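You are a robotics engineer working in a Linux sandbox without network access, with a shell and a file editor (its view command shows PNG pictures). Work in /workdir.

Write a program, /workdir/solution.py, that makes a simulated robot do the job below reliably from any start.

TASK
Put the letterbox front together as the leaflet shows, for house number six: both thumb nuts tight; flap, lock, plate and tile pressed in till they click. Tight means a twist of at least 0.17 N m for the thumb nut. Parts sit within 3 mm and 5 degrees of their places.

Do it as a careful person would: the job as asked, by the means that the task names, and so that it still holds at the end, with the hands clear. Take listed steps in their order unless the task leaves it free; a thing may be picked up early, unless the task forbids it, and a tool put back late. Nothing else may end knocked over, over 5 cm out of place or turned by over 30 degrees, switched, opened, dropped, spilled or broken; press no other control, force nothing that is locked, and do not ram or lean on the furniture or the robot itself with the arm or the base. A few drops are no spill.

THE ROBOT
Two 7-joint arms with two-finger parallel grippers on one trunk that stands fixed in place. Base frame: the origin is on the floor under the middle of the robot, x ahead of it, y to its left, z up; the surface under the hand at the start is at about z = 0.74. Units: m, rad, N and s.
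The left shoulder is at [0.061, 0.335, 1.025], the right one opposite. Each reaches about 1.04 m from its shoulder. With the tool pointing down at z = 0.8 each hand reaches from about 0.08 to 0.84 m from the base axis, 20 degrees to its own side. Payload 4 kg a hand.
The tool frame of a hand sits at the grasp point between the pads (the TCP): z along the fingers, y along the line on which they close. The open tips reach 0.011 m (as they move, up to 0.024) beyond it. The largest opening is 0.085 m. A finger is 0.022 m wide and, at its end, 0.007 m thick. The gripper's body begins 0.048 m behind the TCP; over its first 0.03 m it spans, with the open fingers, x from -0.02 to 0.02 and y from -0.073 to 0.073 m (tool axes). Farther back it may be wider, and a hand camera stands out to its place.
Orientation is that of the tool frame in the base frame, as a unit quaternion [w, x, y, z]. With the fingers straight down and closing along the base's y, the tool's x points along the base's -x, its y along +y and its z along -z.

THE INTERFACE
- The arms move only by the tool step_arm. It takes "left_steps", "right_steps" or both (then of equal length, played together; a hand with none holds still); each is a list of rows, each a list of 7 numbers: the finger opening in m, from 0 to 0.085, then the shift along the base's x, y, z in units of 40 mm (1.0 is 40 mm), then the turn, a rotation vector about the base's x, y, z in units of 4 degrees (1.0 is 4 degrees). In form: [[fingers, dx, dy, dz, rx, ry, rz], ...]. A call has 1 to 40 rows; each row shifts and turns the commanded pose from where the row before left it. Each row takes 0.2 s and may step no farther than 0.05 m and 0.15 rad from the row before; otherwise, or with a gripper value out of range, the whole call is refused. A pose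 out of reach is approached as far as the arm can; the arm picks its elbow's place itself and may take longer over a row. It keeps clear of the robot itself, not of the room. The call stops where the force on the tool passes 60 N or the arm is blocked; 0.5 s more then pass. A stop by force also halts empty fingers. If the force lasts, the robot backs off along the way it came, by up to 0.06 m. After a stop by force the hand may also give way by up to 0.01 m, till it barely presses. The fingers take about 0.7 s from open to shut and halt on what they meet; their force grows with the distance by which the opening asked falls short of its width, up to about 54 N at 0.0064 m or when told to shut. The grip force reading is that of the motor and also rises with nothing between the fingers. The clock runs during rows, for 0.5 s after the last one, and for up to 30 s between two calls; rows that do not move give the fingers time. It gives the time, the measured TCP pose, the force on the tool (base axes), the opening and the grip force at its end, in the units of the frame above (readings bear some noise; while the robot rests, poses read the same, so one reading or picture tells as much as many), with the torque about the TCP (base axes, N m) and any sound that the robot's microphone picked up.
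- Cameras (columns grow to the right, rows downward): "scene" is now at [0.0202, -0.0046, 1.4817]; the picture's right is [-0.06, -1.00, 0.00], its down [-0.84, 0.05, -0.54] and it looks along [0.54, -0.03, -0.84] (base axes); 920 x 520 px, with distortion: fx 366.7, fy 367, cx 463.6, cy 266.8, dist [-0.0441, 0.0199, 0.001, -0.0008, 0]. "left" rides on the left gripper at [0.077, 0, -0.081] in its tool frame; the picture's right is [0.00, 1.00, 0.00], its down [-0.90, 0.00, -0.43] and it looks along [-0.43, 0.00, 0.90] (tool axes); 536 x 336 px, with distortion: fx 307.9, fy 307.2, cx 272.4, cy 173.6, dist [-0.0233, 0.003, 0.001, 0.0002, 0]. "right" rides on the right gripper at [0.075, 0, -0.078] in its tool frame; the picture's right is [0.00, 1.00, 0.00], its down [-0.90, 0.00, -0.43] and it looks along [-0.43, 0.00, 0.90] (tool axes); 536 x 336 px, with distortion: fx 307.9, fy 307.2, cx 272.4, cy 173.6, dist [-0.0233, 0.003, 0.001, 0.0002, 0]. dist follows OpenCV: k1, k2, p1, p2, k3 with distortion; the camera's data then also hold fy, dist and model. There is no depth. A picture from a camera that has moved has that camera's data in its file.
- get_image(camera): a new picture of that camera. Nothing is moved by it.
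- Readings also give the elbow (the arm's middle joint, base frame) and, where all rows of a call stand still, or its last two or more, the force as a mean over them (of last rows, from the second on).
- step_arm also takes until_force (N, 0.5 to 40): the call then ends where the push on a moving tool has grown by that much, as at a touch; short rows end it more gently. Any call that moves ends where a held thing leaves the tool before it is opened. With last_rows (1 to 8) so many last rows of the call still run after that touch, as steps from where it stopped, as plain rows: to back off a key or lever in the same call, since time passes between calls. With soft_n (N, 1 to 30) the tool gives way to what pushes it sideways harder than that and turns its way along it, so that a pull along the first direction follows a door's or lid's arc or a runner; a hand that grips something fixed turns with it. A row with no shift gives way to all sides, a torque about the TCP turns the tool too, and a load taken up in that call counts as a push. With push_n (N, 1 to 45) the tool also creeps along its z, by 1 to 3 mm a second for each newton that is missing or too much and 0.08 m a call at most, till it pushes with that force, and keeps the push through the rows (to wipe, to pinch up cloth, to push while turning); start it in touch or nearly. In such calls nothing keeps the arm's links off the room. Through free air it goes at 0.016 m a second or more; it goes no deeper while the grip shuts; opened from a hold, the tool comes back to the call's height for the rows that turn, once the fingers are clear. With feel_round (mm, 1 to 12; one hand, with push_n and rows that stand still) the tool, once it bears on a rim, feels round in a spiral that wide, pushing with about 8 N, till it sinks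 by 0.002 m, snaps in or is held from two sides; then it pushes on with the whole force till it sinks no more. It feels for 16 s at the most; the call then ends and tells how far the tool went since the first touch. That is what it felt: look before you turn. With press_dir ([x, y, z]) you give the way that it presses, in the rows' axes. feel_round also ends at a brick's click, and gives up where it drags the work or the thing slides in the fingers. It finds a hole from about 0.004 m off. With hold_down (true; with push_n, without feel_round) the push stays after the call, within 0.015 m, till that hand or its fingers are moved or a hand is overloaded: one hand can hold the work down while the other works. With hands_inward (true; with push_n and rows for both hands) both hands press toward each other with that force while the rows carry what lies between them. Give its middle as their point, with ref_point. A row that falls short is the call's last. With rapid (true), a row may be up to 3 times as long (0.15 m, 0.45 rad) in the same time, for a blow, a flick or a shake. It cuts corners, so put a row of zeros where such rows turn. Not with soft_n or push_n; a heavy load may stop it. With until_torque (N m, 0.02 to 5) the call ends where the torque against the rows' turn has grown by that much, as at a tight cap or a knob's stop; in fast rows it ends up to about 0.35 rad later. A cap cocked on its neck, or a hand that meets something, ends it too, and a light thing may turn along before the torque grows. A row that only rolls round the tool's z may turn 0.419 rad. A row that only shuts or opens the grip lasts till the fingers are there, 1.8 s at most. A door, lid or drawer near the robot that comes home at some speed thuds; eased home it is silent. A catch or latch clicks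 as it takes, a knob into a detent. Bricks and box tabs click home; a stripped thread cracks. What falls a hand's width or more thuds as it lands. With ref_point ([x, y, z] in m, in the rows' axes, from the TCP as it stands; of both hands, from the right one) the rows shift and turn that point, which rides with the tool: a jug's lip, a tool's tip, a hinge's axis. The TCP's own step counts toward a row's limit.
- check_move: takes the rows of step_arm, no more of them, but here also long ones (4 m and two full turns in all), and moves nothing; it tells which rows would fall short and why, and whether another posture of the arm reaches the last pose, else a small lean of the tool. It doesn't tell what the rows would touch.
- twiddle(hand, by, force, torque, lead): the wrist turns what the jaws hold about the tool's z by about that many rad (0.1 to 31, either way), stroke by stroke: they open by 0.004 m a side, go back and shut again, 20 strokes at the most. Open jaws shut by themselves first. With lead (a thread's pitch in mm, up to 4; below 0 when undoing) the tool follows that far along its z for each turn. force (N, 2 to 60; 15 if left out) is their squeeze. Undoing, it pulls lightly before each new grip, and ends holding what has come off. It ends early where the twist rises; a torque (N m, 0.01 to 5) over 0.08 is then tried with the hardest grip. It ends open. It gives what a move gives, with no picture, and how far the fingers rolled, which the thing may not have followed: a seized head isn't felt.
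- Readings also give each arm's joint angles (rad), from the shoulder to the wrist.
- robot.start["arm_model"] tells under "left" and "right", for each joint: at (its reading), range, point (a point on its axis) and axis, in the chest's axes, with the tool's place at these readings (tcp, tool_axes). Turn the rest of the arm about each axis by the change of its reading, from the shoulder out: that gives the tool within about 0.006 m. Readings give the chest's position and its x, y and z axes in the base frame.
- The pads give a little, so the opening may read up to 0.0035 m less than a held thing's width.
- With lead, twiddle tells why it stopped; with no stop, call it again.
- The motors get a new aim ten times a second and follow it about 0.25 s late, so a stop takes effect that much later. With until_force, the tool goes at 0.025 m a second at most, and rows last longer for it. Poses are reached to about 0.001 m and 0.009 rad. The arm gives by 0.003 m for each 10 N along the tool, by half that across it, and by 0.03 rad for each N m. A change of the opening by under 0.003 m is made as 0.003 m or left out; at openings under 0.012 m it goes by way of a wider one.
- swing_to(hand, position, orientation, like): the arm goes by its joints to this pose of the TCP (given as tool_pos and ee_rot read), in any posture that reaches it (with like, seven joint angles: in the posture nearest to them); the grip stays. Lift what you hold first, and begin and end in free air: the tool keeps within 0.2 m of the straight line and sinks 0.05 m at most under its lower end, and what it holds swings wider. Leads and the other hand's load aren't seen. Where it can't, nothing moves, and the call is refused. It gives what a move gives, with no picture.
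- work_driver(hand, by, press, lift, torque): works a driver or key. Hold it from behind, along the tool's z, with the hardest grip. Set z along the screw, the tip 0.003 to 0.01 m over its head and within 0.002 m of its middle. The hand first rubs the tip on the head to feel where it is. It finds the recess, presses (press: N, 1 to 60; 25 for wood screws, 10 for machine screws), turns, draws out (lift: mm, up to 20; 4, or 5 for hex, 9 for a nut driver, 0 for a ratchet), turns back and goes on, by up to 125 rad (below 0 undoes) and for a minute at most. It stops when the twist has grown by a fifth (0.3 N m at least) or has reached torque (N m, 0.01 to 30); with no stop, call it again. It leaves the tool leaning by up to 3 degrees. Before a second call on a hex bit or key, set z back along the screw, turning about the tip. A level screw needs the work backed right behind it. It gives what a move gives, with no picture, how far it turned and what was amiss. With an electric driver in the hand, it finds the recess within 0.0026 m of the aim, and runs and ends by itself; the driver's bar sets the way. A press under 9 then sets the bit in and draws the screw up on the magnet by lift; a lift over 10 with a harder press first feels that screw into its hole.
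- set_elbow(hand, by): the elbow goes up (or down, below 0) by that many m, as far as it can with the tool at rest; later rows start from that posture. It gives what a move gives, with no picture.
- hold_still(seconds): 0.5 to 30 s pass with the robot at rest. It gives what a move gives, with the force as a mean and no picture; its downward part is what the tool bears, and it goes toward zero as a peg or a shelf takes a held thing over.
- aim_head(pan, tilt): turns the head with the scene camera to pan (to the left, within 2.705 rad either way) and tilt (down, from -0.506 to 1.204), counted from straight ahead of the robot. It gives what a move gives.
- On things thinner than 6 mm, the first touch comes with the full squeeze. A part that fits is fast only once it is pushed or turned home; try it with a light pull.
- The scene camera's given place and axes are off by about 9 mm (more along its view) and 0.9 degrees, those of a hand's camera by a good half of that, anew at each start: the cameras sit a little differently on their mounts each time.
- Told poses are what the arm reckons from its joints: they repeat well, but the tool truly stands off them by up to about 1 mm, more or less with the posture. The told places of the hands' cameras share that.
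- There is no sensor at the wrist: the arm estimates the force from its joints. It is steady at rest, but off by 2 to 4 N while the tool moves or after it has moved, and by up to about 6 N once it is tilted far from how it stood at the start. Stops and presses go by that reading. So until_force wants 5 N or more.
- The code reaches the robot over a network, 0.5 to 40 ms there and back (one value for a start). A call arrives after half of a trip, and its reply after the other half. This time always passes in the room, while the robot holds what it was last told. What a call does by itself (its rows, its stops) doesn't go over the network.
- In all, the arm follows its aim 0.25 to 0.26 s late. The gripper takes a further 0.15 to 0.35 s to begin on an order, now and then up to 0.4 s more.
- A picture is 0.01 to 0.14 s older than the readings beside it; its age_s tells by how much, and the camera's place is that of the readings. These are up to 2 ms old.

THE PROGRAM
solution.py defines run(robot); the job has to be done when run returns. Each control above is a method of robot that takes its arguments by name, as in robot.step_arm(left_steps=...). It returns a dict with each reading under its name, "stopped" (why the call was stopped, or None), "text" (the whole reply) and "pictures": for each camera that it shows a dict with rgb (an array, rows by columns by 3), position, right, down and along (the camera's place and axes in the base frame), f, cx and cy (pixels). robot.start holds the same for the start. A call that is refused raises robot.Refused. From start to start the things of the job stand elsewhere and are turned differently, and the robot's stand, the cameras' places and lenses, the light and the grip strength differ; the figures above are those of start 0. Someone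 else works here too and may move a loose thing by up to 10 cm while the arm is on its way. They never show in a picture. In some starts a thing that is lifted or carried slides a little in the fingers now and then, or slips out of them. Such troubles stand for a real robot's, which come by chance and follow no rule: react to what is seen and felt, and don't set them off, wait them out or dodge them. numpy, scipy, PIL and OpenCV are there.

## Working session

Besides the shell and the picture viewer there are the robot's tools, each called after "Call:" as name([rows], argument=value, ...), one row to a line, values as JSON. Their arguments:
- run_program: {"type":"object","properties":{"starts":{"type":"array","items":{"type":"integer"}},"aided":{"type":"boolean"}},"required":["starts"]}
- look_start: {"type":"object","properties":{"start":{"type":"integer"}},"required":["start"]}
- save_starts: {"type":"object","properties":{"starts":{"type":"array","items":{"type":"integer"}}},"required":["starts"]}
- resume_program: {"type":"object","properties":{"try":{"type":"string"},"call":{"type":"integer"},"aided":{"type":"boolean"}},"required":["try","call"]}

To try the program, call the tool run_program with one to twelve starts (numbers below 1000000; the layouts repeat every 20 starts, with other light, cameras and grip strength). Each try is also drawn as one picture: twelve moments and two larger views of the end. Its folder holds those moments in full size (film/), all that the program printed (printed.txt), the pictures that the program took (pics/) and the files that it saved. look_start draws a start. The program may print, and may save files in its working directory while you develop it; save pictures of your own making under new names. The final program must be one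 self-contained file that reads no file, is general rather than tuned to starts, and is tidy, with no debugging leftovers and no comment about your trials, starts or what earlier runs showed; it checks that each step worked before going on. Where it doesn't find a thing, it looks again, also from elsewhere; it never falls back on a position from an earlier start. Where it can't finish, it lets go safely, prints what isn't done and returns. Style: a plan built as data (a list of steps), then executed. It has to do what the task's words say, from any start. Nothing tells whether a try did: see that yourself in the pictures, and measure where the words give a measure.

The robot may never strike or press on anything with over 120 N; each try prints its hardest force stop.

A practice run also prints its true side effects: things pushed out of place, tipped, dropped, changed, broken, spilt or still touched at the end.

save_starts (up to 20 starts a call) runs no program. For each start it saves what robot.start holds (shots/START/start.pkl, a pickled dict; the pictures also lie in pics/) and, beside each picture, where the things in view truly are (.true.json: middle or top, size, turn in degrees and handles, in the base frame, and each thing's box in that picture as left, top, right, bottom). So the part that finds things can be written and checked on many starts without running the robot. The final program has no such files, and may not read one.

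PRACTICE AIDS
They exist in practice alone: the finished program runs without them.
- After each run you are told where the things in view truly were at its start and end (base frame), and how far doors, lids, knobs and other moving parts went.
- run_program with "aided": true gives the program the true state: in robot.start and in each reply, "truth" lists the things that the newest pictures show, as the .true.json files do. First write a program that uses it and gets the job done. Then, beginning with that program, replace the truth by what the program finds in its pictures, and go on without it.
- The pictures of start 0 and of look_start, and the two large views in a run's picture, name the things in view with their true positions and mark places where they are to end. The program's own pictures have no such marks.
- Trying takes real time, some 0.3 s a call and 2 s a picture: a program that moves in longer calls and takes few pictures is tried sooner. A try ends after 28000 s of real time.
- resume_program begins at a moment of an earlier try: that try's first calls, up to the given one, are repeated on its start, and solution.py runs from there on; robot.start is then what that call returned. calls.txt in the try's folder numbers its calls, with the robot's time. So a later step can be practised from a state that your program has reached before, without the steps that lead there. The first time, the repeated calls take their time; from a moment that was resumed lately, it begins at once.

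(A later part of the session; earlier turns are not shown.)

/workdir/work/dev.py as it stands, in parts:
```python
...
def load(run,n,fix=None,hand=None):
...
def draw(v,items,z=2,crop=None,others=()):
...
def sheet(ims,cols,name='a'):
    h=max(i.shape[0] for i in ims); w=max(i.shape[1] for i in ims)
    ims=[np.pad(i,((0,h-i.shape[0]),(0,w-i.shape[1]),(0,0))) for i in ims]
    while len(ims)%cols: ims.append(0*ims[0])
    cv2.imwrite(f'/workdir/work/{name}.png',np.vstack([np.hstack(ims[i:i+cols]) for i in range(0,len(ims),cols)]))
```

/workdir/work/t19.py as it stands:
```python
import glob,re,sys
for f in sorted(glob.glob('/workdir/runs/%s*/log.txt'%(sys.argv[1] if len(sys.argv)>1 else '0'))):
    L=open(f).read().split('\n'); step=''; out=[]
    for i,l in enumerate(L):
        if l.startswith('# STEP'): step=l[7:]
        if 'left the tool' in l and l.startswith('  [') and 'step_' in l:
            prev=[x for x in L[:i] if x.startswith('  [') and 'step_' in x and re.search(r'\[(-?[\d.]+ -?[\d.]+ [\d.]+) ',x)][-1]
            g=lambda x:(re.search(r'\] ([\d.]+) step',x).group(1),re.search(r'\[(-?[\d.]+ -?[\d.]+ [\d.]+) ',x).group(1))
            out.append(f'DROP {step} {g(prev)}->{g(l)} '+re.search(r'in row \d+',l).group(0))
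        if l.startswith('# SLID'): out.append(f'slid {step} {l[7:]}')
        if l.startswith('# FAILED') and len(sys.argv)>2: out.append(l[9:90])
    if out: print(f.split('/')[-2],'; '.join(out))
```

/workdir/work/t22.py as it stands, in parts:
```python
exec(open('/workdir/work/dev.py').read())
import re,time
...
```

```bash
cd /workdir && python3 work/t19.py 019; for s in 43 49 55 56; do echo == $s; grep -B7 -m1 "FAILED panel" runs/019_start$s/log.txt | cut -c1-330; done
```

```text
019_start43 DROP panel ('203.6', '372.2 244.1 774.3')->('205.0', '371.7 244.1 804.1') in row 3
019_start49 slid hatch -4.72; DROP panel ('198.3', '404.2 340.4 803.2')->('202.6', '424.8 162.0 835.3') in row 16
019_start55 DROP panel ('201.7', '344.4 -38.1 846.1')->('204.0', '348.0 28.5 832.4') in row 6
019_start56 slid hatch -3.95; DROP panel ('207.1', '601.3 42.9 846.5')->('209.7', '536.5 41.4 821.7') in row 7
== 43
  [108] 199.9 step_ l {'until_force': 6} [371.5 244.2 773.0 0.1 -0.2 -90.2] F [-1.9, -0.5, 0.3] w 69.9 j [0.0 0.6 -0.3 2.3 0.5 0.4 -2.3] 
  [109] 200.8 step_ l  [372.7 244.2 773.0 0.1 -0.2 -90.2] F [-1.3, -1.6, 0.7] w 69.9 j [0.0 0.6 -0.3 2.2 0.5 0.4 -2.3] 
  [110] 201.7 step_ l  [372.4 244.3 774.0 0.2 -0.3 -90.2] F [-1.6, -0.8, 1.5] w 69.9 j [0.0 0.6 -0.3 2.2 0.5 0.4 -2.3] 
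  [111] 203.6 step_ l  [372.2 244.1 774.3 -0.1 0.1 -90.2] F [-2.9, -1.1, 0.7] w 56.0 j [0.0 0.6 -0.3 2.2 0.5 0.4 -2.3] 
  [112] picture left
# gripped panel [371.8 244.1 752.9 0.0 -0.0 -90.3] 0.77 offset [-0.3 0.1 -0.9 0.1 -0.1 -0.1]
  [113] 205.0 step_ l  [371.7 244.1 804.1 -0.1 -0.1 -90.2] F [-1.3, -1.6, 0.6] w 0.4 j [-0.0 0.5 -0.4 2.2 0.4 0.5 -2.3] ['stopped in row 3 (left hand): the held thing left the tool; the commanded pose is now the measured one']
# FAILED panel the left hand did not get there: stopped in row 3 (left hand): the held thing left the tool; the commanded pose is now the measured one 
== 49
  [101] 193.0 step_ l  [404.5 340.4 795.5 0.2 0.0 -93.4] F [1.3, -0.3, 1.8] w 70.4 j [-0.3 0.6 -0.4 2.2 0.4 0.5 -1.9] 
  [102] 195.3 step_ l {'until_force': 6} [404.3 340.5 772.7 0.1 -0.1 -94.0] F [1.5, -1.3, 2.8] w 70.4 j [-0.3 0.6 -0.3 2.2 0.4 0.4 -1.9] 
  [103] 197.2 step_ l  [405.1 340.4 773.1 -0.2 -0.0 -94.0] F [-1.0, -2.2, 1.8] w 56.1 j [-0.3 0.6 -0.3 2.2 0.4 0.4 -1.9] 
  [104] picture left
# gripped panel [404.3 339.8 752.6 0.0 -0.0 -93.5] 0.80 offset [0.4 -0.3 -0.0 0.1 -0.0 0.5]
  [105] 198.3 step_ l  [404.2 340.4 803.2 -0.2 -0.0 -94.0] F [1.0, -1.4, 0.2] w 56.1 j [-0.3 0.5 -0.4 2.2 0.4 0.5 -1.9] 
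  [106] 202.6 step_ l  [424.8 162.0 835.3 -0.3 0.3 169.4] F [1.2, -0.5, -1.0] w 9.9 j [-0.1 0.7 -0.9 1.9 0.7 0.8 -0.9] ['stopped in row 16 (left hand): the held thing left the tool; the commanded pose is now the measured one']
# FAILED panel the left hand did not get there: stopped in row 16 (left hand): the held thing left the tool; the commanded pose is now the measured one 
== 55
# gripped panel [333.8 281.2 752.5 0.0 -0.0 -95.0] 0.87 offset [-0.5 1.1 -0.4 0.1 0.1 0.3]
  [103] 197.6 step_ l  [333.9 281.5 803.7 0.1 0.1 84.7] F [0.6, 0.4, -2.5] w 56.0 j [-0.6 0.7 -1.0 2.4 1.0 0.7 0.4] 
  [104] 201.7 step_ l  [344.4 -38.1 846.1 0.2 -0.3 87.6] F [-0.3, 1.8, -1.2] w 56.0 j [0.3 0.8 -1.0 1.7 0.8 1.0 0.0] 
  [105] picture left
# held panel [0.1 -0.1 0.4 0.0 0.2 0.1] 0.88
# base frame [382.0 26.9 739.9 -0.0 0.0 -91.8] 1.00
  [106] 204.0 step_ l  [348.0 28.5 832.4 0.2 -0.2 87.7] F [1.0, -0.7, 1.8] w 23.2 j [0.2 0.8 -1.0 1.9 0.8 0.9 0.0] ['stopped in row 6 (left hand): the held thing left the tool; the commanded pose is now the measured one']
# FAILED panel the left hand did not get there: stopped in row 6 (left hand): the held thing left the tool; the commanded pose is now the measured one 
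== 56
# gripped panel [498.7 288.1 752.6 0.0 -0.0 -94.7] 0.77 offset [0.8 0.3 -0.0 -0.2 0.1 -0.2]
  [107] 202.8 step_ l  [498.3 288.2 803.0 0.2 -0.2 -94.5] F [-2.6, -0.6, -2.5] w 56.0 j [-0.1 0.7 -0.3 1.9 0.3 0.7 -1.9] 
  [108] 207.1 step_ l  [601.3 42.9 846.5 -0.0 -0.3 -179.4] F [-1.3, 0.3, -1.7] w 56.0 j [0.2 1.0 -0.7 1.1 0.6 1.2 -0.8] 
  [109] picture left
# held panel [0.0 -0.1 0.1 0.0 -0.1 -0.1] 0.79
# base frame [536.8 7.2 740.1 -0.0 -0.0 -179.4] 0.98
  [110] 209.7 step_ l  [536.5 41.4 821.7 0.3 -0.1 -179.4] F [-1.8, 1.0, -2.0] w 36.8 j [0.2 0.9 -0.7 1.4 0.6 1.1 -1.0] ['stopped in row 7 (left hand): the held thing left the tool; the commanded pose is now the measured one']
# FAILED panel the left hand did not get there: stopped in row 7 (left hand): the held thing left the tool; the commanded pose is now the measured one 
```

```bash
cd /workdir && grep -h "confirm" runs/019*/log.txt | sort -k3,3 -s | cut -c1-120; echo; grep "^#" runs/019_start57/log.txt | cut -c1-140 | head -50
```

```text
# confirm flap [0.5 1.0 0.0 -0.0 -0.0 0.1] 0.50 3.69 0.30 None
# confirm flap [-0.8 1.0 -0.0 0.0 0.0 0.0] 0.62 3.22 0.19 None
# confirm flap [-0.8 0.9 0.0 -0.0 0.0 -0.1] 0.51 3.25 0.40 None
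# confirm flap [-0.8 -1.2 0.0 -0.0 0.0 0.0] 0.61 3.32 0.24 None
# confirm flap [0.4 0.9 -0.0 -0.0 -0.0 0.1] 0.48 3.15 0.26 None
# confirm flap [-0.9 0.9 0.0 0.0 -0.0 -0.0] 0.60 3.56 0.34 None
# confirm flap [0.5 0.9 0.0 -0.0 -0.0 -0.0] 0.56 1.08 1.41 None
# confirm flap [-0.6 -1.0 -0.0 0.0 0.0 -0.0] 0.48 2.34 0.68 None
# confirm flap [-0.4 0.9 -0.0 -0.0 0.0 0.1] 0.51 2.44 0.97 None
# confirm flap [-1.0 -0.9 0.1 0.0 0.0 0.0] 0.55 2.49 1.65 None
# confirm flap [0.7 0.8 -0.0 -0.0 0.0 0.0] 0.48 2.64 0.27 None
# confirm flap [2.5 -0.8 -0.0 0.0 0.0 0.0] 0.51 2.25 1.51 None
# confirm hatch [-0.6 -0.5 -0.3 0.0 -0.0 -0.0] 0.77 1.90 0.21 0.86
# confirm hatch [-1.0 -0.4 -0.4 0.0 -0.0 0.1] 0.84 1.68 0.16 0.90
# confirm hatch [0.7 -1.1 0.5 -0.0 -0.0 0.0] 0.86 1.96 0.17 0.90
# confirm hatch [-1.1 0.8 0.1 0.0 0.0 0.2] 0.79 2.17 0.61 0.85
# confirm hatch [-0.1 0.2 -0.4 0.0 -0.0 -0.2] 0.94 1.29 0.32 0.88
# confirm hatch [0.9 -0.2 -0.2 -0.0 -0.0 -0.4] 0.74 1.16 0.33 0.89
# confirm hatch [-0.8 -0.3 -0.3 0.0 0.0 -0.1] 0.83 1.89 0.48 0.89
# confirm hatch [0.6 -1.4 0.2 -0.0 0.0 0.1] 0.77 2.29 0.53 0.86
# confirm hatch [0.7 -0.8 0.3 -0.0 0.0 0.1] 0.88 1.77 0.17 0.89
# confirm left nut [-1.1 -0.3 -0.0 -0.0 0.0 0.0] 0.75 1.16 0.01 None
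# confirm left nut [-0.8 1.1 -0.0 -0.0 -0.0 0.0] 0.81 1.37 0.01 None
# confirm left nut [-1.6 1.6 -0.0 -0.0 -0.0 -0.0] 0.77 2.26 0.02 None
# confirm left nut [-0.5 -0.4 -0.0 0.0 0.0 -0.0] 0.71 0.58 0.00 None
# confirm left nut [-0.4 -0.5 -0.0 0.0 0.0 -0.0] 0.58 0.64 0.01 None
# confirm left nut [-1.7 0.9 -0.0 -0.0 0.0 0.0] 0.62 1.95 0.00 None
# confirm lock [-0.6 -0.6 0.0 0.0 -0.0 -0.0] 0.90 0.82 1.21 None
# confirm lock [0.4 0.5 -0.0 -0.0 0.0 0.1] 1.00 0.61 1.57 None
# confirm lock [-1.2 -0.4 0.0 0.0 -0.0 0.1] 0.86 1.29 1.11 None
# confirm lock [-0.6 -1.7 0.0 0.0 0.0 0.1] 0.86 1.83 1.27 None
# confirm lock [-2.0 -0.2 -0.0 0.0 0.0 -0.1] 0.79 2.00 2.37 None
# confirm panel [1.6 0.4 0.1 0.0 -0.0 0.1] 0.93 1.47 0.47 0.93
# confirm panel [-0.8 0.5 0.2 0.0 0.0 -0.8] 0.91 1.00 0.83 0.95
# confirm panel [0.6 1.5 -0.0 0.0 -0.0 0.0] 0.84 1.74 0.66 0.96
# confirm panel [-0.7 1.0 0.2 0.0 0.0 -0.1] 0.94 1.30 0.17 0.95
# confirm panel [-0.9 1.1 0.2 0.0 0.0 0.3] 0.83 1.38 0.31 0.95
# confirm panel [-0.3 0.6 0.1 -0.0 -0.0 -0.4] 0.90 0.99 0.60 0.97
# confirm plate [-1.0 0.2 -0.1 0.0 0.0 -0.0] 0.93 1.05 0.00 0.92
# confirm plate [-1.3 0.1 -0.0 -0.0 0.0 0.1] 1.00 1.33 0.11 0.94
# confirm plate [-0.0 0.1 -0.1 0.0 -0.0 0.3] 0.93 0.13 0.31 0.72
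# confirm plate [0.3 -0.2 0.0 -0.0 0.0 0.1] 1.00 0.40 0.09 0.62
# confirm right nut [-3.5 5.8 -0.0 -0.0 -0.0 0.0] 0.83 6.72 0.01 None
# confirm right nut [-0.1 0.1 -0.0 0.0 0.0 -0.0] 0.67 0.16 0.00 None
# confirm right nut [0.8 1.2 -0.0 -0.0 -0.0 -0.0] 0.71 1.48 0.00 None
# confirm right nut [0.6 0.7 -0.0 0.0 0.0 0.0] 0.62 0.92 0.00 None
# confirm right nut [0.5 0.0 -0.0 0.0 -0.0 0.0] 0.69 0.52 0.00 None
# confirm right nut [0.3 0.5 -0.0 0.0 -0.0 -0.0] 0.60 0.60 0.01 None
# confirm right nut [-0.7 -1.2 -0.0 0.0 -0.0 -0.0] 0.60 1.40 0.00 None
# confirm tile [-0.9 -0.1 -0.0 -0.0 -0.0 -0.0] 1.00 0.86 0.04 0.94
# confirm tile [-1.0 -0.1 -0.0 -0.0 -0.0 -0.3] 0.88 1.01 0.32 0.93
# confirm tile [-1.0 -0.5 0.1 -0.0 -0.0 -0.2] 0.99 1.14 0.25 0.95
# confirm tile [-0.5 -0.2 0.1 0.0 -0.0 -0.9] 1.00 0.59 0.88 0.95

# STEP flap
# spot frame [400.0 -24.0 740.0 0.0 0.0 70.0] 0.94
# spot hatch [517.0 270.0 740.0 0.0 0.0 100.0] 0.99
# spot panel [340.0 267.0 740.0 0.0 0.0 60.0] 0.95
# spot flap [598.0 -21.0 740.0 0.0 0.0 75.0] 0.97
# spot plate [343.0 -243.0 740.0 0.0 0.0 120.0] 0.85
# spot tile [454.0 -255.0 740.0 0.0 0.0 170.0] 0.62
# spot nut [358.0 -315.0 740.0 0.0 0.0 -0.0] 0.86
# spot nut [403.0 -213.0 740.0 0.0 0.0 -0.0] 0.65
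# spot lock [547.0 -207.0 740.0 0.0 0.0 30.0] 1.00
# calib [394.2 -36.9 749.7 0.1 -0.2 71.0] 0.98
# calib [402.2 -43.0 749.9 0.1 -0.4 69.7] 0.47
# FAILED flap the frame is not where the head camera saw it 
# spot frame [421.0 255.0 740.0 0.0 0.0 5.0] 0.60
# spot hatch [412.0 -3.0 740.0 0.0 0.0 70.0] 0.41
# spot panel [412.0 -141.0 740.0 0.0 0.0 160.0] 0.42
# spot flap [601.0 -21.0 740.0 0.0 0.0 75.0] 0.70
# spot plate [343.0 -243.0 740.0 0.0 0.0 115.0] 0.85
# spot tile [454.0 -255.0 740.0 0.0 0.0 170.0] 0.59
# spot nut [355.0 -315.0 740.0 0.0 0.0 -0.0] 0.88
# spot nut [277.0 201.0 740.0 0.0 0.0 -0.0] 0.69
# spot lock [547.0 -207.0 740.0 0.0 0.0 30.0] 1.00
# calib [437.4 260.3 719.9 -1.3 -0.2 9.9] 0.19
# FAILED flap the frame is not where the head camera saw it 
# spot frame [421.0 255.0 740.0 0.0 0.0 5.0] 0.60
# spot hatch [412.0 -3.0 740.0 0.0 0.0 70.0] 0.41
# spot panel [412.0 -141.0 740.0 0.0 0.0 160.0] 0.42
# spot flap [601.0 -24.0 740.0 0.0 0.0 75.0] 0.70
# spot plate [343.0 -243.0 740.0 0.0 0.0 115.0] 0.85
# spot tile [454.0 -255.0 740.0 0.0 0.0 170.0] 0.59
# spot nut [358.0 -315.0 740.0 0.0 0.0 -0.0] 0.89
# spot nut [277.0 201.0 740.0 0.0 0.0 -0.0] 0.66
# spot lock [547.0 -207.0 740.0 0.0 0.0 30.0] 1.00
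# calib [437.6 260.2 718.1 0.3 0.1 10.4] 0.22
# FAILED flap the frame is not where the head camera saw it 
# spot frame [421.0 255.0 740.0 0.0 0.0 5.0] 0.60
# spot hatch [412.0 -3.0 740.0 0.0 0.0 70.0] 0.41
# spot panel [415.0 -141.0 740.0 0.0 0.0 160.0] 0.41
# spot flap [601.0 -24.0 740.0 0.0 0.0 75.0] 0.69
# spot plate [343.0 -243.0 740.0 0.0 0.0 120.0] 0.85
# spot tile [454.0 -255.0 740.0 0.0 0.0 170.0] 0.57
# spot nut [358.0 -315.0 740.0 0.0 0.0 -0.0] 0.88
# spot nut [277.0 201.0 740.0 0.0 0.0 -0.0] 0.68
# spot lock [547.0 -207.0 740.0 0.0 0.0 35.0] 1.00
# calib [437.5 259.4 718.7 0.4 -0.0 10.4] 0.20
# FAILED flap the frame is not where the head camera saw it 
# spot frame [421.0 255.0 740.0 0.0 0.0 5.0] 0.60
# spot hatch [412.0 -3.0 740.0 0.0 0.0 70.0] 0.41
# spot panel [415.0 -141.0 740.0 0.0 0.0 160.0] 0.42
# spot flap [601.0 -21.0 740.0 0.0 0.0 75.0] 0.71
```

```bash
cd /workdir && awk '/FAILED panel/{c++} c==1||(c==2&&/FAILED/)' runs/019_start49/log.txt | cut -c1-210 | sed 's/ j \[[^]]*\]//' | grep -v "^# spot"
```

```text
# FAILED panel the left hand did not get there: stopped in row 16 (left hand): the held thing left the tool; the commanded pose is now the measured one 
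  [107] 207.0 step_ l  [404.6 340.3 803.9 -0.2 -0.2 -93.8] F [1.9, -2.0, 1.1] w 0.0 
  [108] 210.2 step_ l {'until_force': 6} [404.8 340.4 768.7 -0.2 -0.2 -93.8] F [2.3, -0.8, 0.7] w 0.0 
  [109] 211.3 step_ l  [405.0 340.4 769.0 -0.2 -0.2 -93.8] F [1.9, 0.1, 1.4] w 8.2 
  [110] 212.6 step_ l  [404.7 340.5 814.0 -0.2 -0.2 -93.8] F [-1.1, -2.8, 0.3] w 8.2 
  [111] 213.7 step_ l  [404.7 340.5 813.9 -0.2 -0.2 -93.8] F [-1.2, -2.8, 0.3] w 18.0 
  [112] 214.8 step_ l  [404.5 339.8 873.8 -0.1 -0.1 -93.8] F [-0.2, -0.3, -0.3] w 18.0 
  [113] 218.0 step_ l  [300.4 480.0 1080.0 -0.0 0.0 -90.3] F [0.5, -1.7, 0.1] w 18.0 
  [114] 219.1 swing l  [300.4 480.0 1079.9 -0.0 0.0 -90.3] F [0.5, -1.8, -0.1] w 18.0 
  [115] 220.1 aim_h r {'pan': 0.0, 'tilt': 0.95} [300.1 -479.6 1080.2 0.0 0.2 90.2] F [1.7, 0.4, 2.2] w 85.3 
  [116] picture scene
# chose left 1.86 [(63, 498, 58)]
  [118] 234.0 step_ l  [436.8 87.1 930.3 0.1 -0.0 -149.6] F [0.7, -0.6, 0.0] w 85.3 
  [119] picture left
# frame [407.2 85.0 740.3 0.0 0.0 91.6] 0.83
# chose left 1.13 [(66, 449, 57)]
  [121] 237.8 step_ l  [441.6 292.5 950.0 -0.0 0.2 -120.2] F [1.9, -1.6, 1.8] w 85.3 
  [122] picture left
# recognise panel 0 [428.9 254.8 740.1 0.0 -0.0 -177.1] False 1.02 [424.7 262.0 752.0 0.0 0.0 -0.0] 2
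# chose left 1.26 [(14, 446, 48)]
  [124] 254.0 step_ l  [464.1 256.4 890.3 -0.2 -0.3 -176.7] F [-0.6, -0.4, 1.0] w 85.3 
  [125] picture left
# recognise panel 0 [428.7 254.7 740.1 0.0 0.0 -177.1] False 1.06 [428.9 254.8 740.1 0.0 -0.0 -177.1] 1
# direct 18.27
# chose left 21.15 [(15, 379, 23), (-3, 375, 22), (-21, 373, 22), (-21, 373, 22)]
  [127] 263.2 step_ l  [428.6 254.7 789.2 0.3 0.1 -177.2] F [-1.6, -2.1, -0.3] w 70.4 
  [128] picture left
# sight panel [428.5 255.2 740.2 0.0 -0.0 -177.1] [92.6] [92.6] 8
  [129] 264.3 step_ l  [428.9 255.1 784.0 0.1 0.1 -177.2] F [-0.8, -3.8, 4.3] w 70.4 
  [130] 265.3 step_ l {'until_force': 6} [428.8 255.0 784.1 0.2 0.1 -177.2] F [0.9, -2.5, 0.2] w 70.4 ["stopped in row 3 (left hand): the force on the tool changed by as much 
# FAILED panel the fingers met something over the panel 
```

```bash
cd /workdir && awk '/FAILED panel/{c++} c==1||(c==2&&/FAILED/)' runs/019_start55/log.txt | cut -c1-210 | sed 's/ j \[[^]]*\]//' | grep -v "^# spot";  echo; awk '/FAILED panel/{c++} c==1||(c==2&&/FAILED/)' runs/019_start56/log.txt | cut -c1-210 | sed 's/ j \[[^]]*\]//' | grep -v "^# spot" | grep -v step_
```

```text
# FAILED panel the left hand did not get there: stopped in row 6 (left hand): the held thing left the tool; the commanded pose is now the measured one 
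  [107] 207.7 step_ l  [333.1 280.9 804.1 0.1 0.1 84.7] F [0.4, 0.8, 0.2] w 0.0 
  [108] 210.8 step_ l {'until_force': 6} [332.7 281.1 769.3 0.1 0.1 84.7] F [0.1, 0.6, -0.1] w 0.0 
  [109] 212.1 step_ l  [332.7 281.1 769.3 0.1 0.1 84.7] F [0.1, 0.5, -0.1] w 8.0 
  [110] 213.4 step_ l  [332.5 281.3 814.1 0.1 0.1 84.7] F [0.0, 0.4, -0.3] w 8.0 
  [111] 214.6 step_ l  [332.5 281.3 814.1 0.1 0.1 84.7] F [0.0, 0.4, -0.3] w 18.0 
  [112] 215.7 step_ l  [332.5 281.2 874.4 -0.0 0.2 84.9] F [-0.4, -0.9, -0.3] w 18.0 
  [113] 222.3 step_ l  [300.3 481.3 1079.2 0.2 -0.2 -90.4] F [-0.6, 0.5, 0.6] w 18.0 
  [114] 225.9 swing l  [300.4 480.3 1079.8 -0.2 0.0 -90.0] F [0.0, -0.5, 0.2] w 18.0 
  [115] 226.9 aim_h r {'pan': 0.0, 'tilt': 0.95} [300.0 -479.7 1080.1 -0.1 0.2 90.2] F [-1.3, -1.2, 0.1] w 85.2 
  [116] picture scene
# chose left 1.89 [(64, 509, 59)]
  [118] 241.1 step_ l  [418.8 43.0 929.9 -0.1 -0.1 -154.8] F [-0.2, 0.2, 0.6] w 85.2 
  [119] picture left
# frame [382.5 25.9 740.0 0.0 -0.0 -91.9] 0.90
# chose left 0.93 [(65, 373, 54)]
  [121] 245.3 step_ l  [351.0 311.0 950.0 0.4 -0.1 -120.2] F [1.2, -0.1, 0.7] w 85.2 
  [122] picture left
# recognise panel 0 [340.2 313.9 751.9 0.0 -0.0 84.9] False 0.18 [333.3 280.9 747.9 0.0 -0.2 -95.0] 2
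# chose left 1.28 [(71, 503, 61)]
  [124] 261.2 step_ l  [396.4 41.0 950.0 -0.2 0.2 -150.0] F [0.3, 0.7, 1.3] w 85.2 
  [125] picture left
# recognise panel 0 [368.1 28.4 786.5 -7.5 0.6 -92.1] True 0.96 [366.2 24.0 766.0 0.0 0.0 -0.0] 2
# chose left 1.59 [(-44, 509, 60)]
  [127] 280.5 step_ l  [367.4 -5.8 936.8 0.0 0.0 88.1] F [-0.5, 0.5, 0.6] w 85.2 
  [128] picture left
# recognise panel 0 [367.3 27.9 787.5 -15.5 -0.8 -92.2] True 0.80 [368.1 28.4 786.5 -7.5 0.6 -92.1] 1
# direct 40.00
# chose left 13.43 [(-48, 511, 59), (-48, 506, 55), (16, 363, 28), (16, 355, 20)]
  [130] 294.6 step_ l  [380.2 28.1 834.3 15.5 0.9 87.8] F [0.5, 0.2, 1.2] w 70.4 
  [131] picture left
# sight panel [367.3 28.4 786.7 -19.1 -0.2 -92.1] [86.3] [86.3] 8
  [132] 295.6 step_ l  [381.2 27.9 827.5 19.4 0.2 88.0] F [1.2, 0.7, -0.7] w 70.4 
  [133] 297.4 step_ l {'until_force': 6} [378.8 28.0 817.9 18.5 0.1 88.1] F [0.0, 1.1, 1.5] w 70.4 ["stopped in row 6 (left hand): the force on the tool changed by as much as wa
# FAILED panel the fingers met something over the panel 

# FAILED panel the left hand did not get there: stopped in row 7 (left hand): the held thing left the tool; the commanded pose is now the measured one 
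  [118] 226.2 swing l  [300.5 479.8 1079.9 0.3 -0.0 -89.8] F [0.0, -0.4, -0.2] w 18.0 
  [119] 227.2 aim_h r {'pan': 0.0, 'tilt': 0.95} [300.3 -480.0 1080.0 0.1 -0.1 89.9] F [0.0, 0.3, -1.4] w 85.2 
  [120] picture scene
# chose left 2.19 [(62, 634, 74)]
  [123] picture left
# frame [537.4 7.0 739.9 -0.0 -0.0 -179.2] 0.92
# chose left 1.28 [(62, 512, 62)]
  [126] picture left
# recognise panel 0 [505.3 321.1 752.0 0.0 -0.0 85.8] False 0.16 [498.4 288.4 748.9 0.2 -0.2 -94.5] 2
# chose left 1.59 [(59, 632, 76)]
  [129] picture left
# recognise panel 0 [576.5 22.5 785.9 4.1 -5.2 3.4] True 0.52 [546.3 35.9 766.0 0.0 0.0 -0.0] 2
# chose left 1.74 [(33, 669, 81)]
  [132] picture left
# recognise panel 0 [533.5 39.5 780.6 2.8 7.8 139.6] True 0.32 [576.5 22.5 785.9 4.1 -5.2 3.4] 1
  [134] 290.1 swing l  [300.2 479.7 1079.6 -0.0 0.2 -90.1] F [-2.0, -0.5, -1.2] w 84.8 
# chose right 1.93 [(-51, 521, 73)]
  [137] picture right
# sweep panel [433.0 18.0 740.0 0.0 0.0 90.0] 0.33
# chose right 1.92 [(-102, 680, 91)]
  [140] picture right
# sweep panel [637.0 21.0 740.0 0.0 0.0 90.0] 0.31
  [142] 304.7 swing r  [299.6 -479.4 1079.8 -0.0 -0.2 90.2] F [0.7, 1.7, -2.3] w 85.2 
# chose left 2.32 [(62, 683, 92)]
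  [145] picture left
# sweep panel [790.0 222.0 740.0 0.0 0.0 60.0] 0.20
# chose left 1.23 [(64, 491, 72)]
  [148] picture left
# sweep panel [442.0 69.0 740.0 0.0 0.0 50.0] 0.20
# FAILED panel no panel is to be seen 
```

```bash
cd /workdir && python3 - <<'E'
exec(open('work/dev.py').read())
ims=[]
for run,n in (('019_start49',125),('019_start49',128),('019_start55',125),('019_start55',131),('019_start56',123),('019_start56',129)):
    v=load(run,n); im=draw(v,[],z=1.3); cv2.putText(im,f'{run[-2:]} {n}',(5,20),0,.7,(0,0,255),2); ims.append(im)
sheet(ims,2)
E
```

```text
(no output)
```

View /workdir/work/a.png

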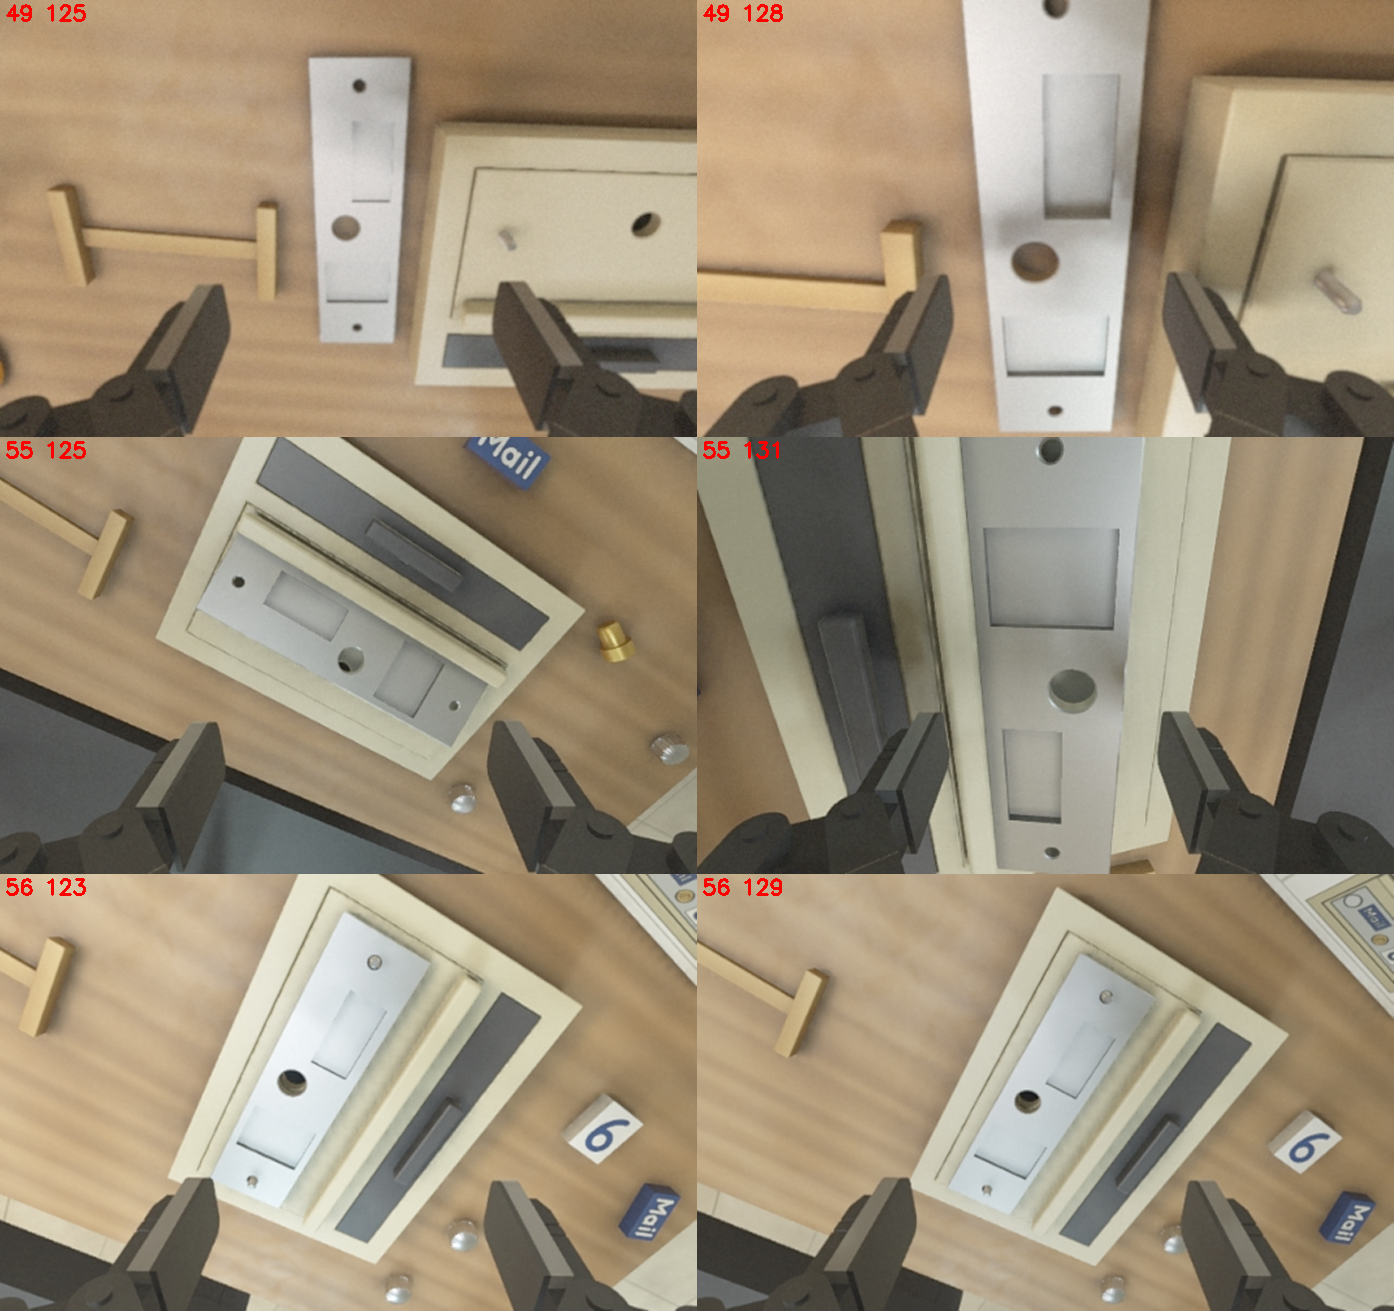

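```bash
cd /workdir && awk '/STEP left nut/{c=1} /STEP lock/{c=0} c' runs/019_start44/log.txt | grep -E "twidd|base|confirm|landed|felt|FAILED|STEP" | cut -c1-260; echo; grep -A30 "STEP plate" runs/019_start44/log.txt | cut -c1-200 | head -40
```

```text
# STEP left nut
# base panel [443.3 69.8 775.0 -0.0 0.0 -92.0] 0.88
# base panel [443.3 69.9 775.0 -0.0 0.0 -92.0] 0.96
# landed 6.53 [0.1 0.4 6.5 -0.0 0.1 120.2]
  [151] 343.1 twidd r {'by': 20.0, 'force': 20, 'torque': 0.28, 'lead': 1.0} [445.8 154.8 811.5 0.7 -0.1 47.8] F [-0.1, 0.2, -2.1] w 37.2 j [1.1 1.0 0.5 1.1 -0.5 1.1 -2.9] ['fingers rolled: 16.93', 'strokes: 6']
# twiddled ['fingers rolled: 16.93'] 28.50
  [152] 403.1 twidd r {'by': 20.0, 'force': 20, 'torque': 0.28, 'lead': 1.0} [445.2 155.6 808.7 -0.2 -0.5 47.4] F [-0.4, 2.9, -0.7] w 37.2 j [1.1 1.0 0.6 1.1 -0.5 1.1 -2.9] ['fingers rolled: 12.566', 'strokes: 5']
# twiddled ['fingers rolled: 12.566'] 25.70
  [153] 455.7 twidd r {'by': 20.0, 'force': 20, 'torque': 0.28, 'lead': 1.0} [446.0 155.0 808.1 -0.1 0.6 167.1] F [0.2, 2.1, 0.8] w 36.1 j [0.9 0.9 0.1 1.1 -0.1 1.1 -1.1] ['fingers rolled: 8.308', 'strokes: 5', 'stopped: the twist at the wrist rose to the torq
# twiddled ['fingers rolled: 8.308', 'stopped: the twist at the wrist rose to the torque asked for'] 25.10
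# base panel [442.4 69.2 775.1 -0.0 -0.0 -91.2] 0.81
# confirm left nut [-0.8 1.1 -0.0 -0.0 -0.0 0.0] 0.81 1.37 0.01 None
# STEP right nut
# base panel [442.6 70.8 775.0 -0.0 -0.0 -91.1] 0.72
# base panel [442.3 70.7 775.0 0.0 -0.0 -91.2] 0.83
# landed 5.69 [0.8 0.5 5.7 -0.5 -0.2 120.0]
  [183] 557.4 twidd r {'by': 20.0, 'force': 20, 'torque': 0.28, 'lead': 1.0} [440.1 -16.4 811.1 0.6 0.2 18.6] F [-1.0, 1.5, -0.2] w 37.2 j [1.1 0.8 0.7 1.7 -0.7 0.9 -2.9] ['fingers rolled: 14.835', 'strokes: 6']
# twiddled ['fingers rolled: 14.835'] 28.10
  [184] 616.8 twidd r {'by': 20.0, 'force': 20, 'torque': 0.28, 'lead': 1.0} [440.6 -17.0 808.5 0.3 -0.1 18.4] F [1.2, 1.8, -1.2] w 36.1 j [1.1 0.8 0.8 1.7 -0.7 0.9 -2.9] ['fingers rolled: 12.566', 'strokes: 5']
# twiddled ['fingers rolled: 12.566'] 25.50
  [185] 682.1 twidd r {'by': 20.0, 'force': 20, 'torque': 0.28, 'lead': 1.0} [440.7 -16.8 808.3 -0.4 -0.4 -171.1] F [0.2, 1.3, -0.1] w 36.1 j [0.7 0.7 -0.0 1.7 0.0 0.8 -0.5] ['fingers rolled: 10.542', 'strokes: 6', 'stopped: the twist at the wrist rose to the 
# twiddled ['fingers rolled: 10.542', 'stopped: the twist at the wrist rose to the torque asked for'] 25.30
# base panel [441.6 70.3 775.3 -0.0 0.0 -91.6] 0.92
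# confirm right nut [0.8 1.2 -0.0 -0.0 -0.0 -0.0] 0.71 1.48 0.00 None

# STEP plate
  [268] 810.0 step_ r  [300.0 -480.4 1079.7 -0.1 -0.2 90.2] F [1.2, 0.5, -0.6] w 84.7 j [-1.9 0.5 -1.9 1.8 -2.7 -1.5 1.5] 
  [269] REFUSED swing_to was refused: it found no way there; nothing moved
  [270] 811.0 step_ r  [300.3 -479.0 1080.0 -0.1 0.4 90.2] F [-0.6, 1.3, -0.2] w 84.7 j [-1.9 0.5 -1.9 1.8 -2.7 -1.5 1.5] 
  [271] 812.0 aim_h r {'pan': 0.0, 'tilt': 0.95} [300.2 -479.1 1079.9 -0.1 0.4 90.2] F [-0.5, 1.4, -0.3] w 84.7 j [-1.9 0.5 -1.9 1.8 -2.7 -1.5 1.5] 
  [272] picture scene
  [273] check right hand would fall short: row 5 (row 5: joint 7 at its end (1 is at the shoulder); short by 0.106 m and 0.559 rad; another posture of the arm reaches the last pose)
  [274] check right hand would fall short: row 4, 5 (row 4: joint 6, 7 at its end (1 is at the shoulder); short by 0.031 m and 0.192 rad; another posture of the arm reaches the last pose)
# chose right 2.88 [(-110, 661, 73)]
  [276] 817.2 step_ r  [647.0 -66.5 865.9 0.3 -0.0 94.5] F [-0.4, 3.3, 0.0] w 84.7 j [0.1 1.1 -0.9 0.9 -2.4 -1.4 0.9] 
  [277] picture right
# sight plate [635.0 -26.4 740.0 -0.0 0.0 -147.3] [97.9 44.7 97.9 45.5] [31.3 -2.6 81.3 -12.8] 24
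# direct 8.17
  [278] check right hand would fall short: row 6, 7 (row 6: joint 7 at its end (1 is at the shoulder); short by 0.019 m and 0.07 rad; another posture of the arm reaches the last pose)
# chose right 9.01 [(4, 611, 50), (4, 608, 46), (40, 574, 52), (40, 564, 46)]
  [280] 823.8 step_ r  [633.1 -27.7 797.9 -0.2 7.9 -147.0] F [-0.7, 1.0, -0.3] w 38.4 j [0.0 1.2 -1.2 1.2 -2.0 -1.2 2.6] 
  [281] picture right
# sight plate [635.0 -27.2 739.9 0.0 0.0 -147.3] [99.0] [99.0] 8
  [282] 824.8 step_ r  [632.0 -28.8 792.3 -0.2 7.9 -147.0] F [-0.6, 0.8, -2.3] w 38.4 j [0.0 1.2 -1.2 1.2 -2.0 -1.2 2.6] 
  [283] 827.1 step_ r {'until_force': 6} [632.4 -29.3 769.9 -0.2 8.1 -147.6] F [1.2, 2.4, 0.2] w 38.4 j [0.0 1.3 -1.1 1.2 -2.0 -1.2 2.6] 
  [284] 828.5 step_ r  [632.5 -29.2 770.0 0.2 7.8 -147.5] F [2.0, 2.2, -0.3] w 23.9 j [0.0 1.3 -1.1 1.2 -2.0 -1.2 2.6] 
  [285] picture right
# gripped plate [635.4 -27.6 739.8 -0.0 0.0 -148.3] 0.93 offset [0.2 -0.6 -0.2 -0.2 0.3 -0.8]
  [286] 829.7 step_ r  [632.2 -29.2 800.0 0.2 7.8 -147.5] F [0.1, 1.9, -0.9] w 23.9 j [0.0 1.2 -1.2 1.2 -2.0 -1.2 2.6] 
  [287] 833.3 step_ r  [450.3 106.2 855.0 0.1 8.1 -91.4] F [-0.9, 2.4, -0.7] w 23.9 j [0.2 1.5 -1.8 1.4 -1.6 -1.7 3.1] 
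  [288] picture right
# held plate [-0.0 -0.0 0.1 -0.0 0.0 0.0] 0.92
# base panel [442.7 69.6 775.0 -0.0 -0.0 -91.7] 0.88
  [289] 835.4 step_ r  [451.2 106.8 825.2 0.4 7.8 -91.1] F [0.7, 1.6, -0.2] w 23.9 j [0.3 1.6 -1.8 1.4 -1.5 -1.7 3.1] 
  [290] picture right
# held plate [-0.1 0.0 -0.0 -0.0 -0.3 0.0] 0.99
```

```bash
cd /workdir && grep -A14 "STEP lock" runs/019_start59/log.txt | cut -c1-220; grep -B8 -A3 "force on the tool pass\|60 N\|overload" runs/019_start59/log.txt | cut -c1-330 | head -40
```

```text
# STEP lock
  [183] 675.0 step_ r  [300.3 -480.1 1080.4 0.2 -0.3 90.0] F [-1.7, -2.0, -1.1] w 85.1 j [0.4 -0.1 0.8 1.8 0.1 1.4 -1.1] 
  [184] 678.8 swing r  [299.4 -480.3 1080.5 -0.1 0.2 89.8] F [-1.3, -1.0, -1.0] w 85.1 j [-0.8 -0.1 -0.2 1.8 -0.0 1.4 -1.0] 
  [185] 679.8 aim_h r {'pan': 0.0, 'tilt': 0.95} [299.4 -480.2 1080.6 -0.1 0.2 89.8] F [-1.2, -1.2, -1.1] w 85.1 j [-0.8 -0.1 -0.2 1.8 -0.0 1.4 -1.0] 
  [186] picture scene
# chose right 1.30 [(-76, 262, 31)]
  [188] 683.4 step_ r  [245.7 -224.2 864.6 0.1 0.0 135.2] F [-0.8, -1.0, -0.2] w 85.1 j [-0.1 0.2 -0.7 2.5 0.2 0.6 -1.6] 
  [189] picture right
# sight lock [216.6 -192.4 740.0 0.0 -0.0 134.6] [91.1 34.3 59.1 43.3] [91.1 34.3 59.1 43.3] 24
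# direct 3.87
  [190] check right hand would fall short: row 1, 2, 3, 4, 5, 6, 7 (row 1: joint 4 at its end (1 is at the shoulder); short by 0.006 m and 0.244 rad; another posture of the arm reaches the last pose)
  [191] check right hand would fall short: row 1, 2, 3, 4, 5, 6, 7 (row 1: joint 4 at its end (1 is at the shoulder); short by 0.004 m and 0.122 rad; another posture of the arm reaches the last pose)
  [192] check right hand would fall short: row 1, 2, 3, 4, 5, 6, 7 (row 1: joint 4 at its end (1 is at the shoulder); short by 0.006 m and 0.244 rad; another posture of the arm reaches the last pose)
  [193] check right hand would fall short: row 1, 2, 3, 4, 5, 6, 7 (row 1: joint 4 at its end (1 is at the shoulder); short by 0.004 m and 0.122 rad; another posture of the arm reaches the last pose)
  [194] check right hand would fall short: row 1, 2, 3, 4, 5, 6, 7 (row 1: joint 4 at its end (1 is at the shoulder); short by 0.004 m and 0.122 rad; another posture of the arm reaches the last pose)
  [76] 155.6 step_ l  [414.8 132.0 817.2 -0.2 -0.3 93.1] F [0.5, 0.7, -3.5] w 12.8 j [-0.1 0.8 -0.9 1.9 0.8 0.9 0.2] 
  [77] picture left
# held hatch [0.1 -0.1 0.2 0.0 -0.1 -0.0] 0.95
  [78] 156.6 step_ l  [415.8 132.0 815.0 -0.1 -0.2 93.1] F [0.6, 0.6, -3.4] w 12.8 j [-0.1 0.8 -0.9 1.9 0.8 0.9 0.2] 
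  [79] 157.5 step_ l  [414.9 131.9 814.3 -0.2 -0.2 93.7] F [0.1, 1.3, -4.2] w 12.8 j [-0.1 0.8 -0.9 1.9 0.8 0.9 0.2] 
  [80] 158.4 step_ l  [414.9 131.9 814.2 -0.2 -0.2 93.7] F [0.2, 1.3, -4.2] w 12.8 j [-0.1 0.8 -0.9 1.9 0.8 0.9 0.2] 
  [81] 159.6 step_ l {'until_force': 6} [415.5 131.9 808.4 -0.2 -0.2 93.7] F [-0.2, 1.8, -3.8] w 12.8 j [-0.1 0.8 -0.9 1.9 0.9 0.8 0.2] ["stopped in row 4 (left hand): the force on the tool changed by as much as was asked; the commanded pose now lies on the row's line"]
# landed 8.50 [0.5 0.2 8.5 -0.0 0.1 0.4]
  [82] 164.6 step_ l {'push_n': 12, 'feel_round': 3, 'press_dir': [0, 0, -1]} [411.1 128.7 801.9 1.3 0.1 92.4] F [1.6, -1.8, -3.5] w 13.2 j [-0.1 0.8 -0.9 1.9 0.8 0.8 0.2] ['the left tool went since the first touch: [-0.0049, -0.0029, -0.0055]', 'stopped in row 3 (left hand): the force on the tool passed its limit at 60 N (the r
# felt 3.14 [2.7 -5.2 3.1 -1.6 -0.2 -0.9]
  [83] 165.7 step_ l  [410.5 130.7 801.9 1.2 -0.3 93.2] F [-0.2, -1.5, -0.1] w 21.1 j [-0.1 0.8 -0.9 1.9 0.8 0.8 0.2] 
  [84] 167.0 step_ l  [410.7 130.4 847.1 1.2 -0.3 93.2] F [-0.9, 0.5, -0.9] w 21.1 j [-0.1 0.7 -1.0 1.9 0.7 0.9 0.3] 
```

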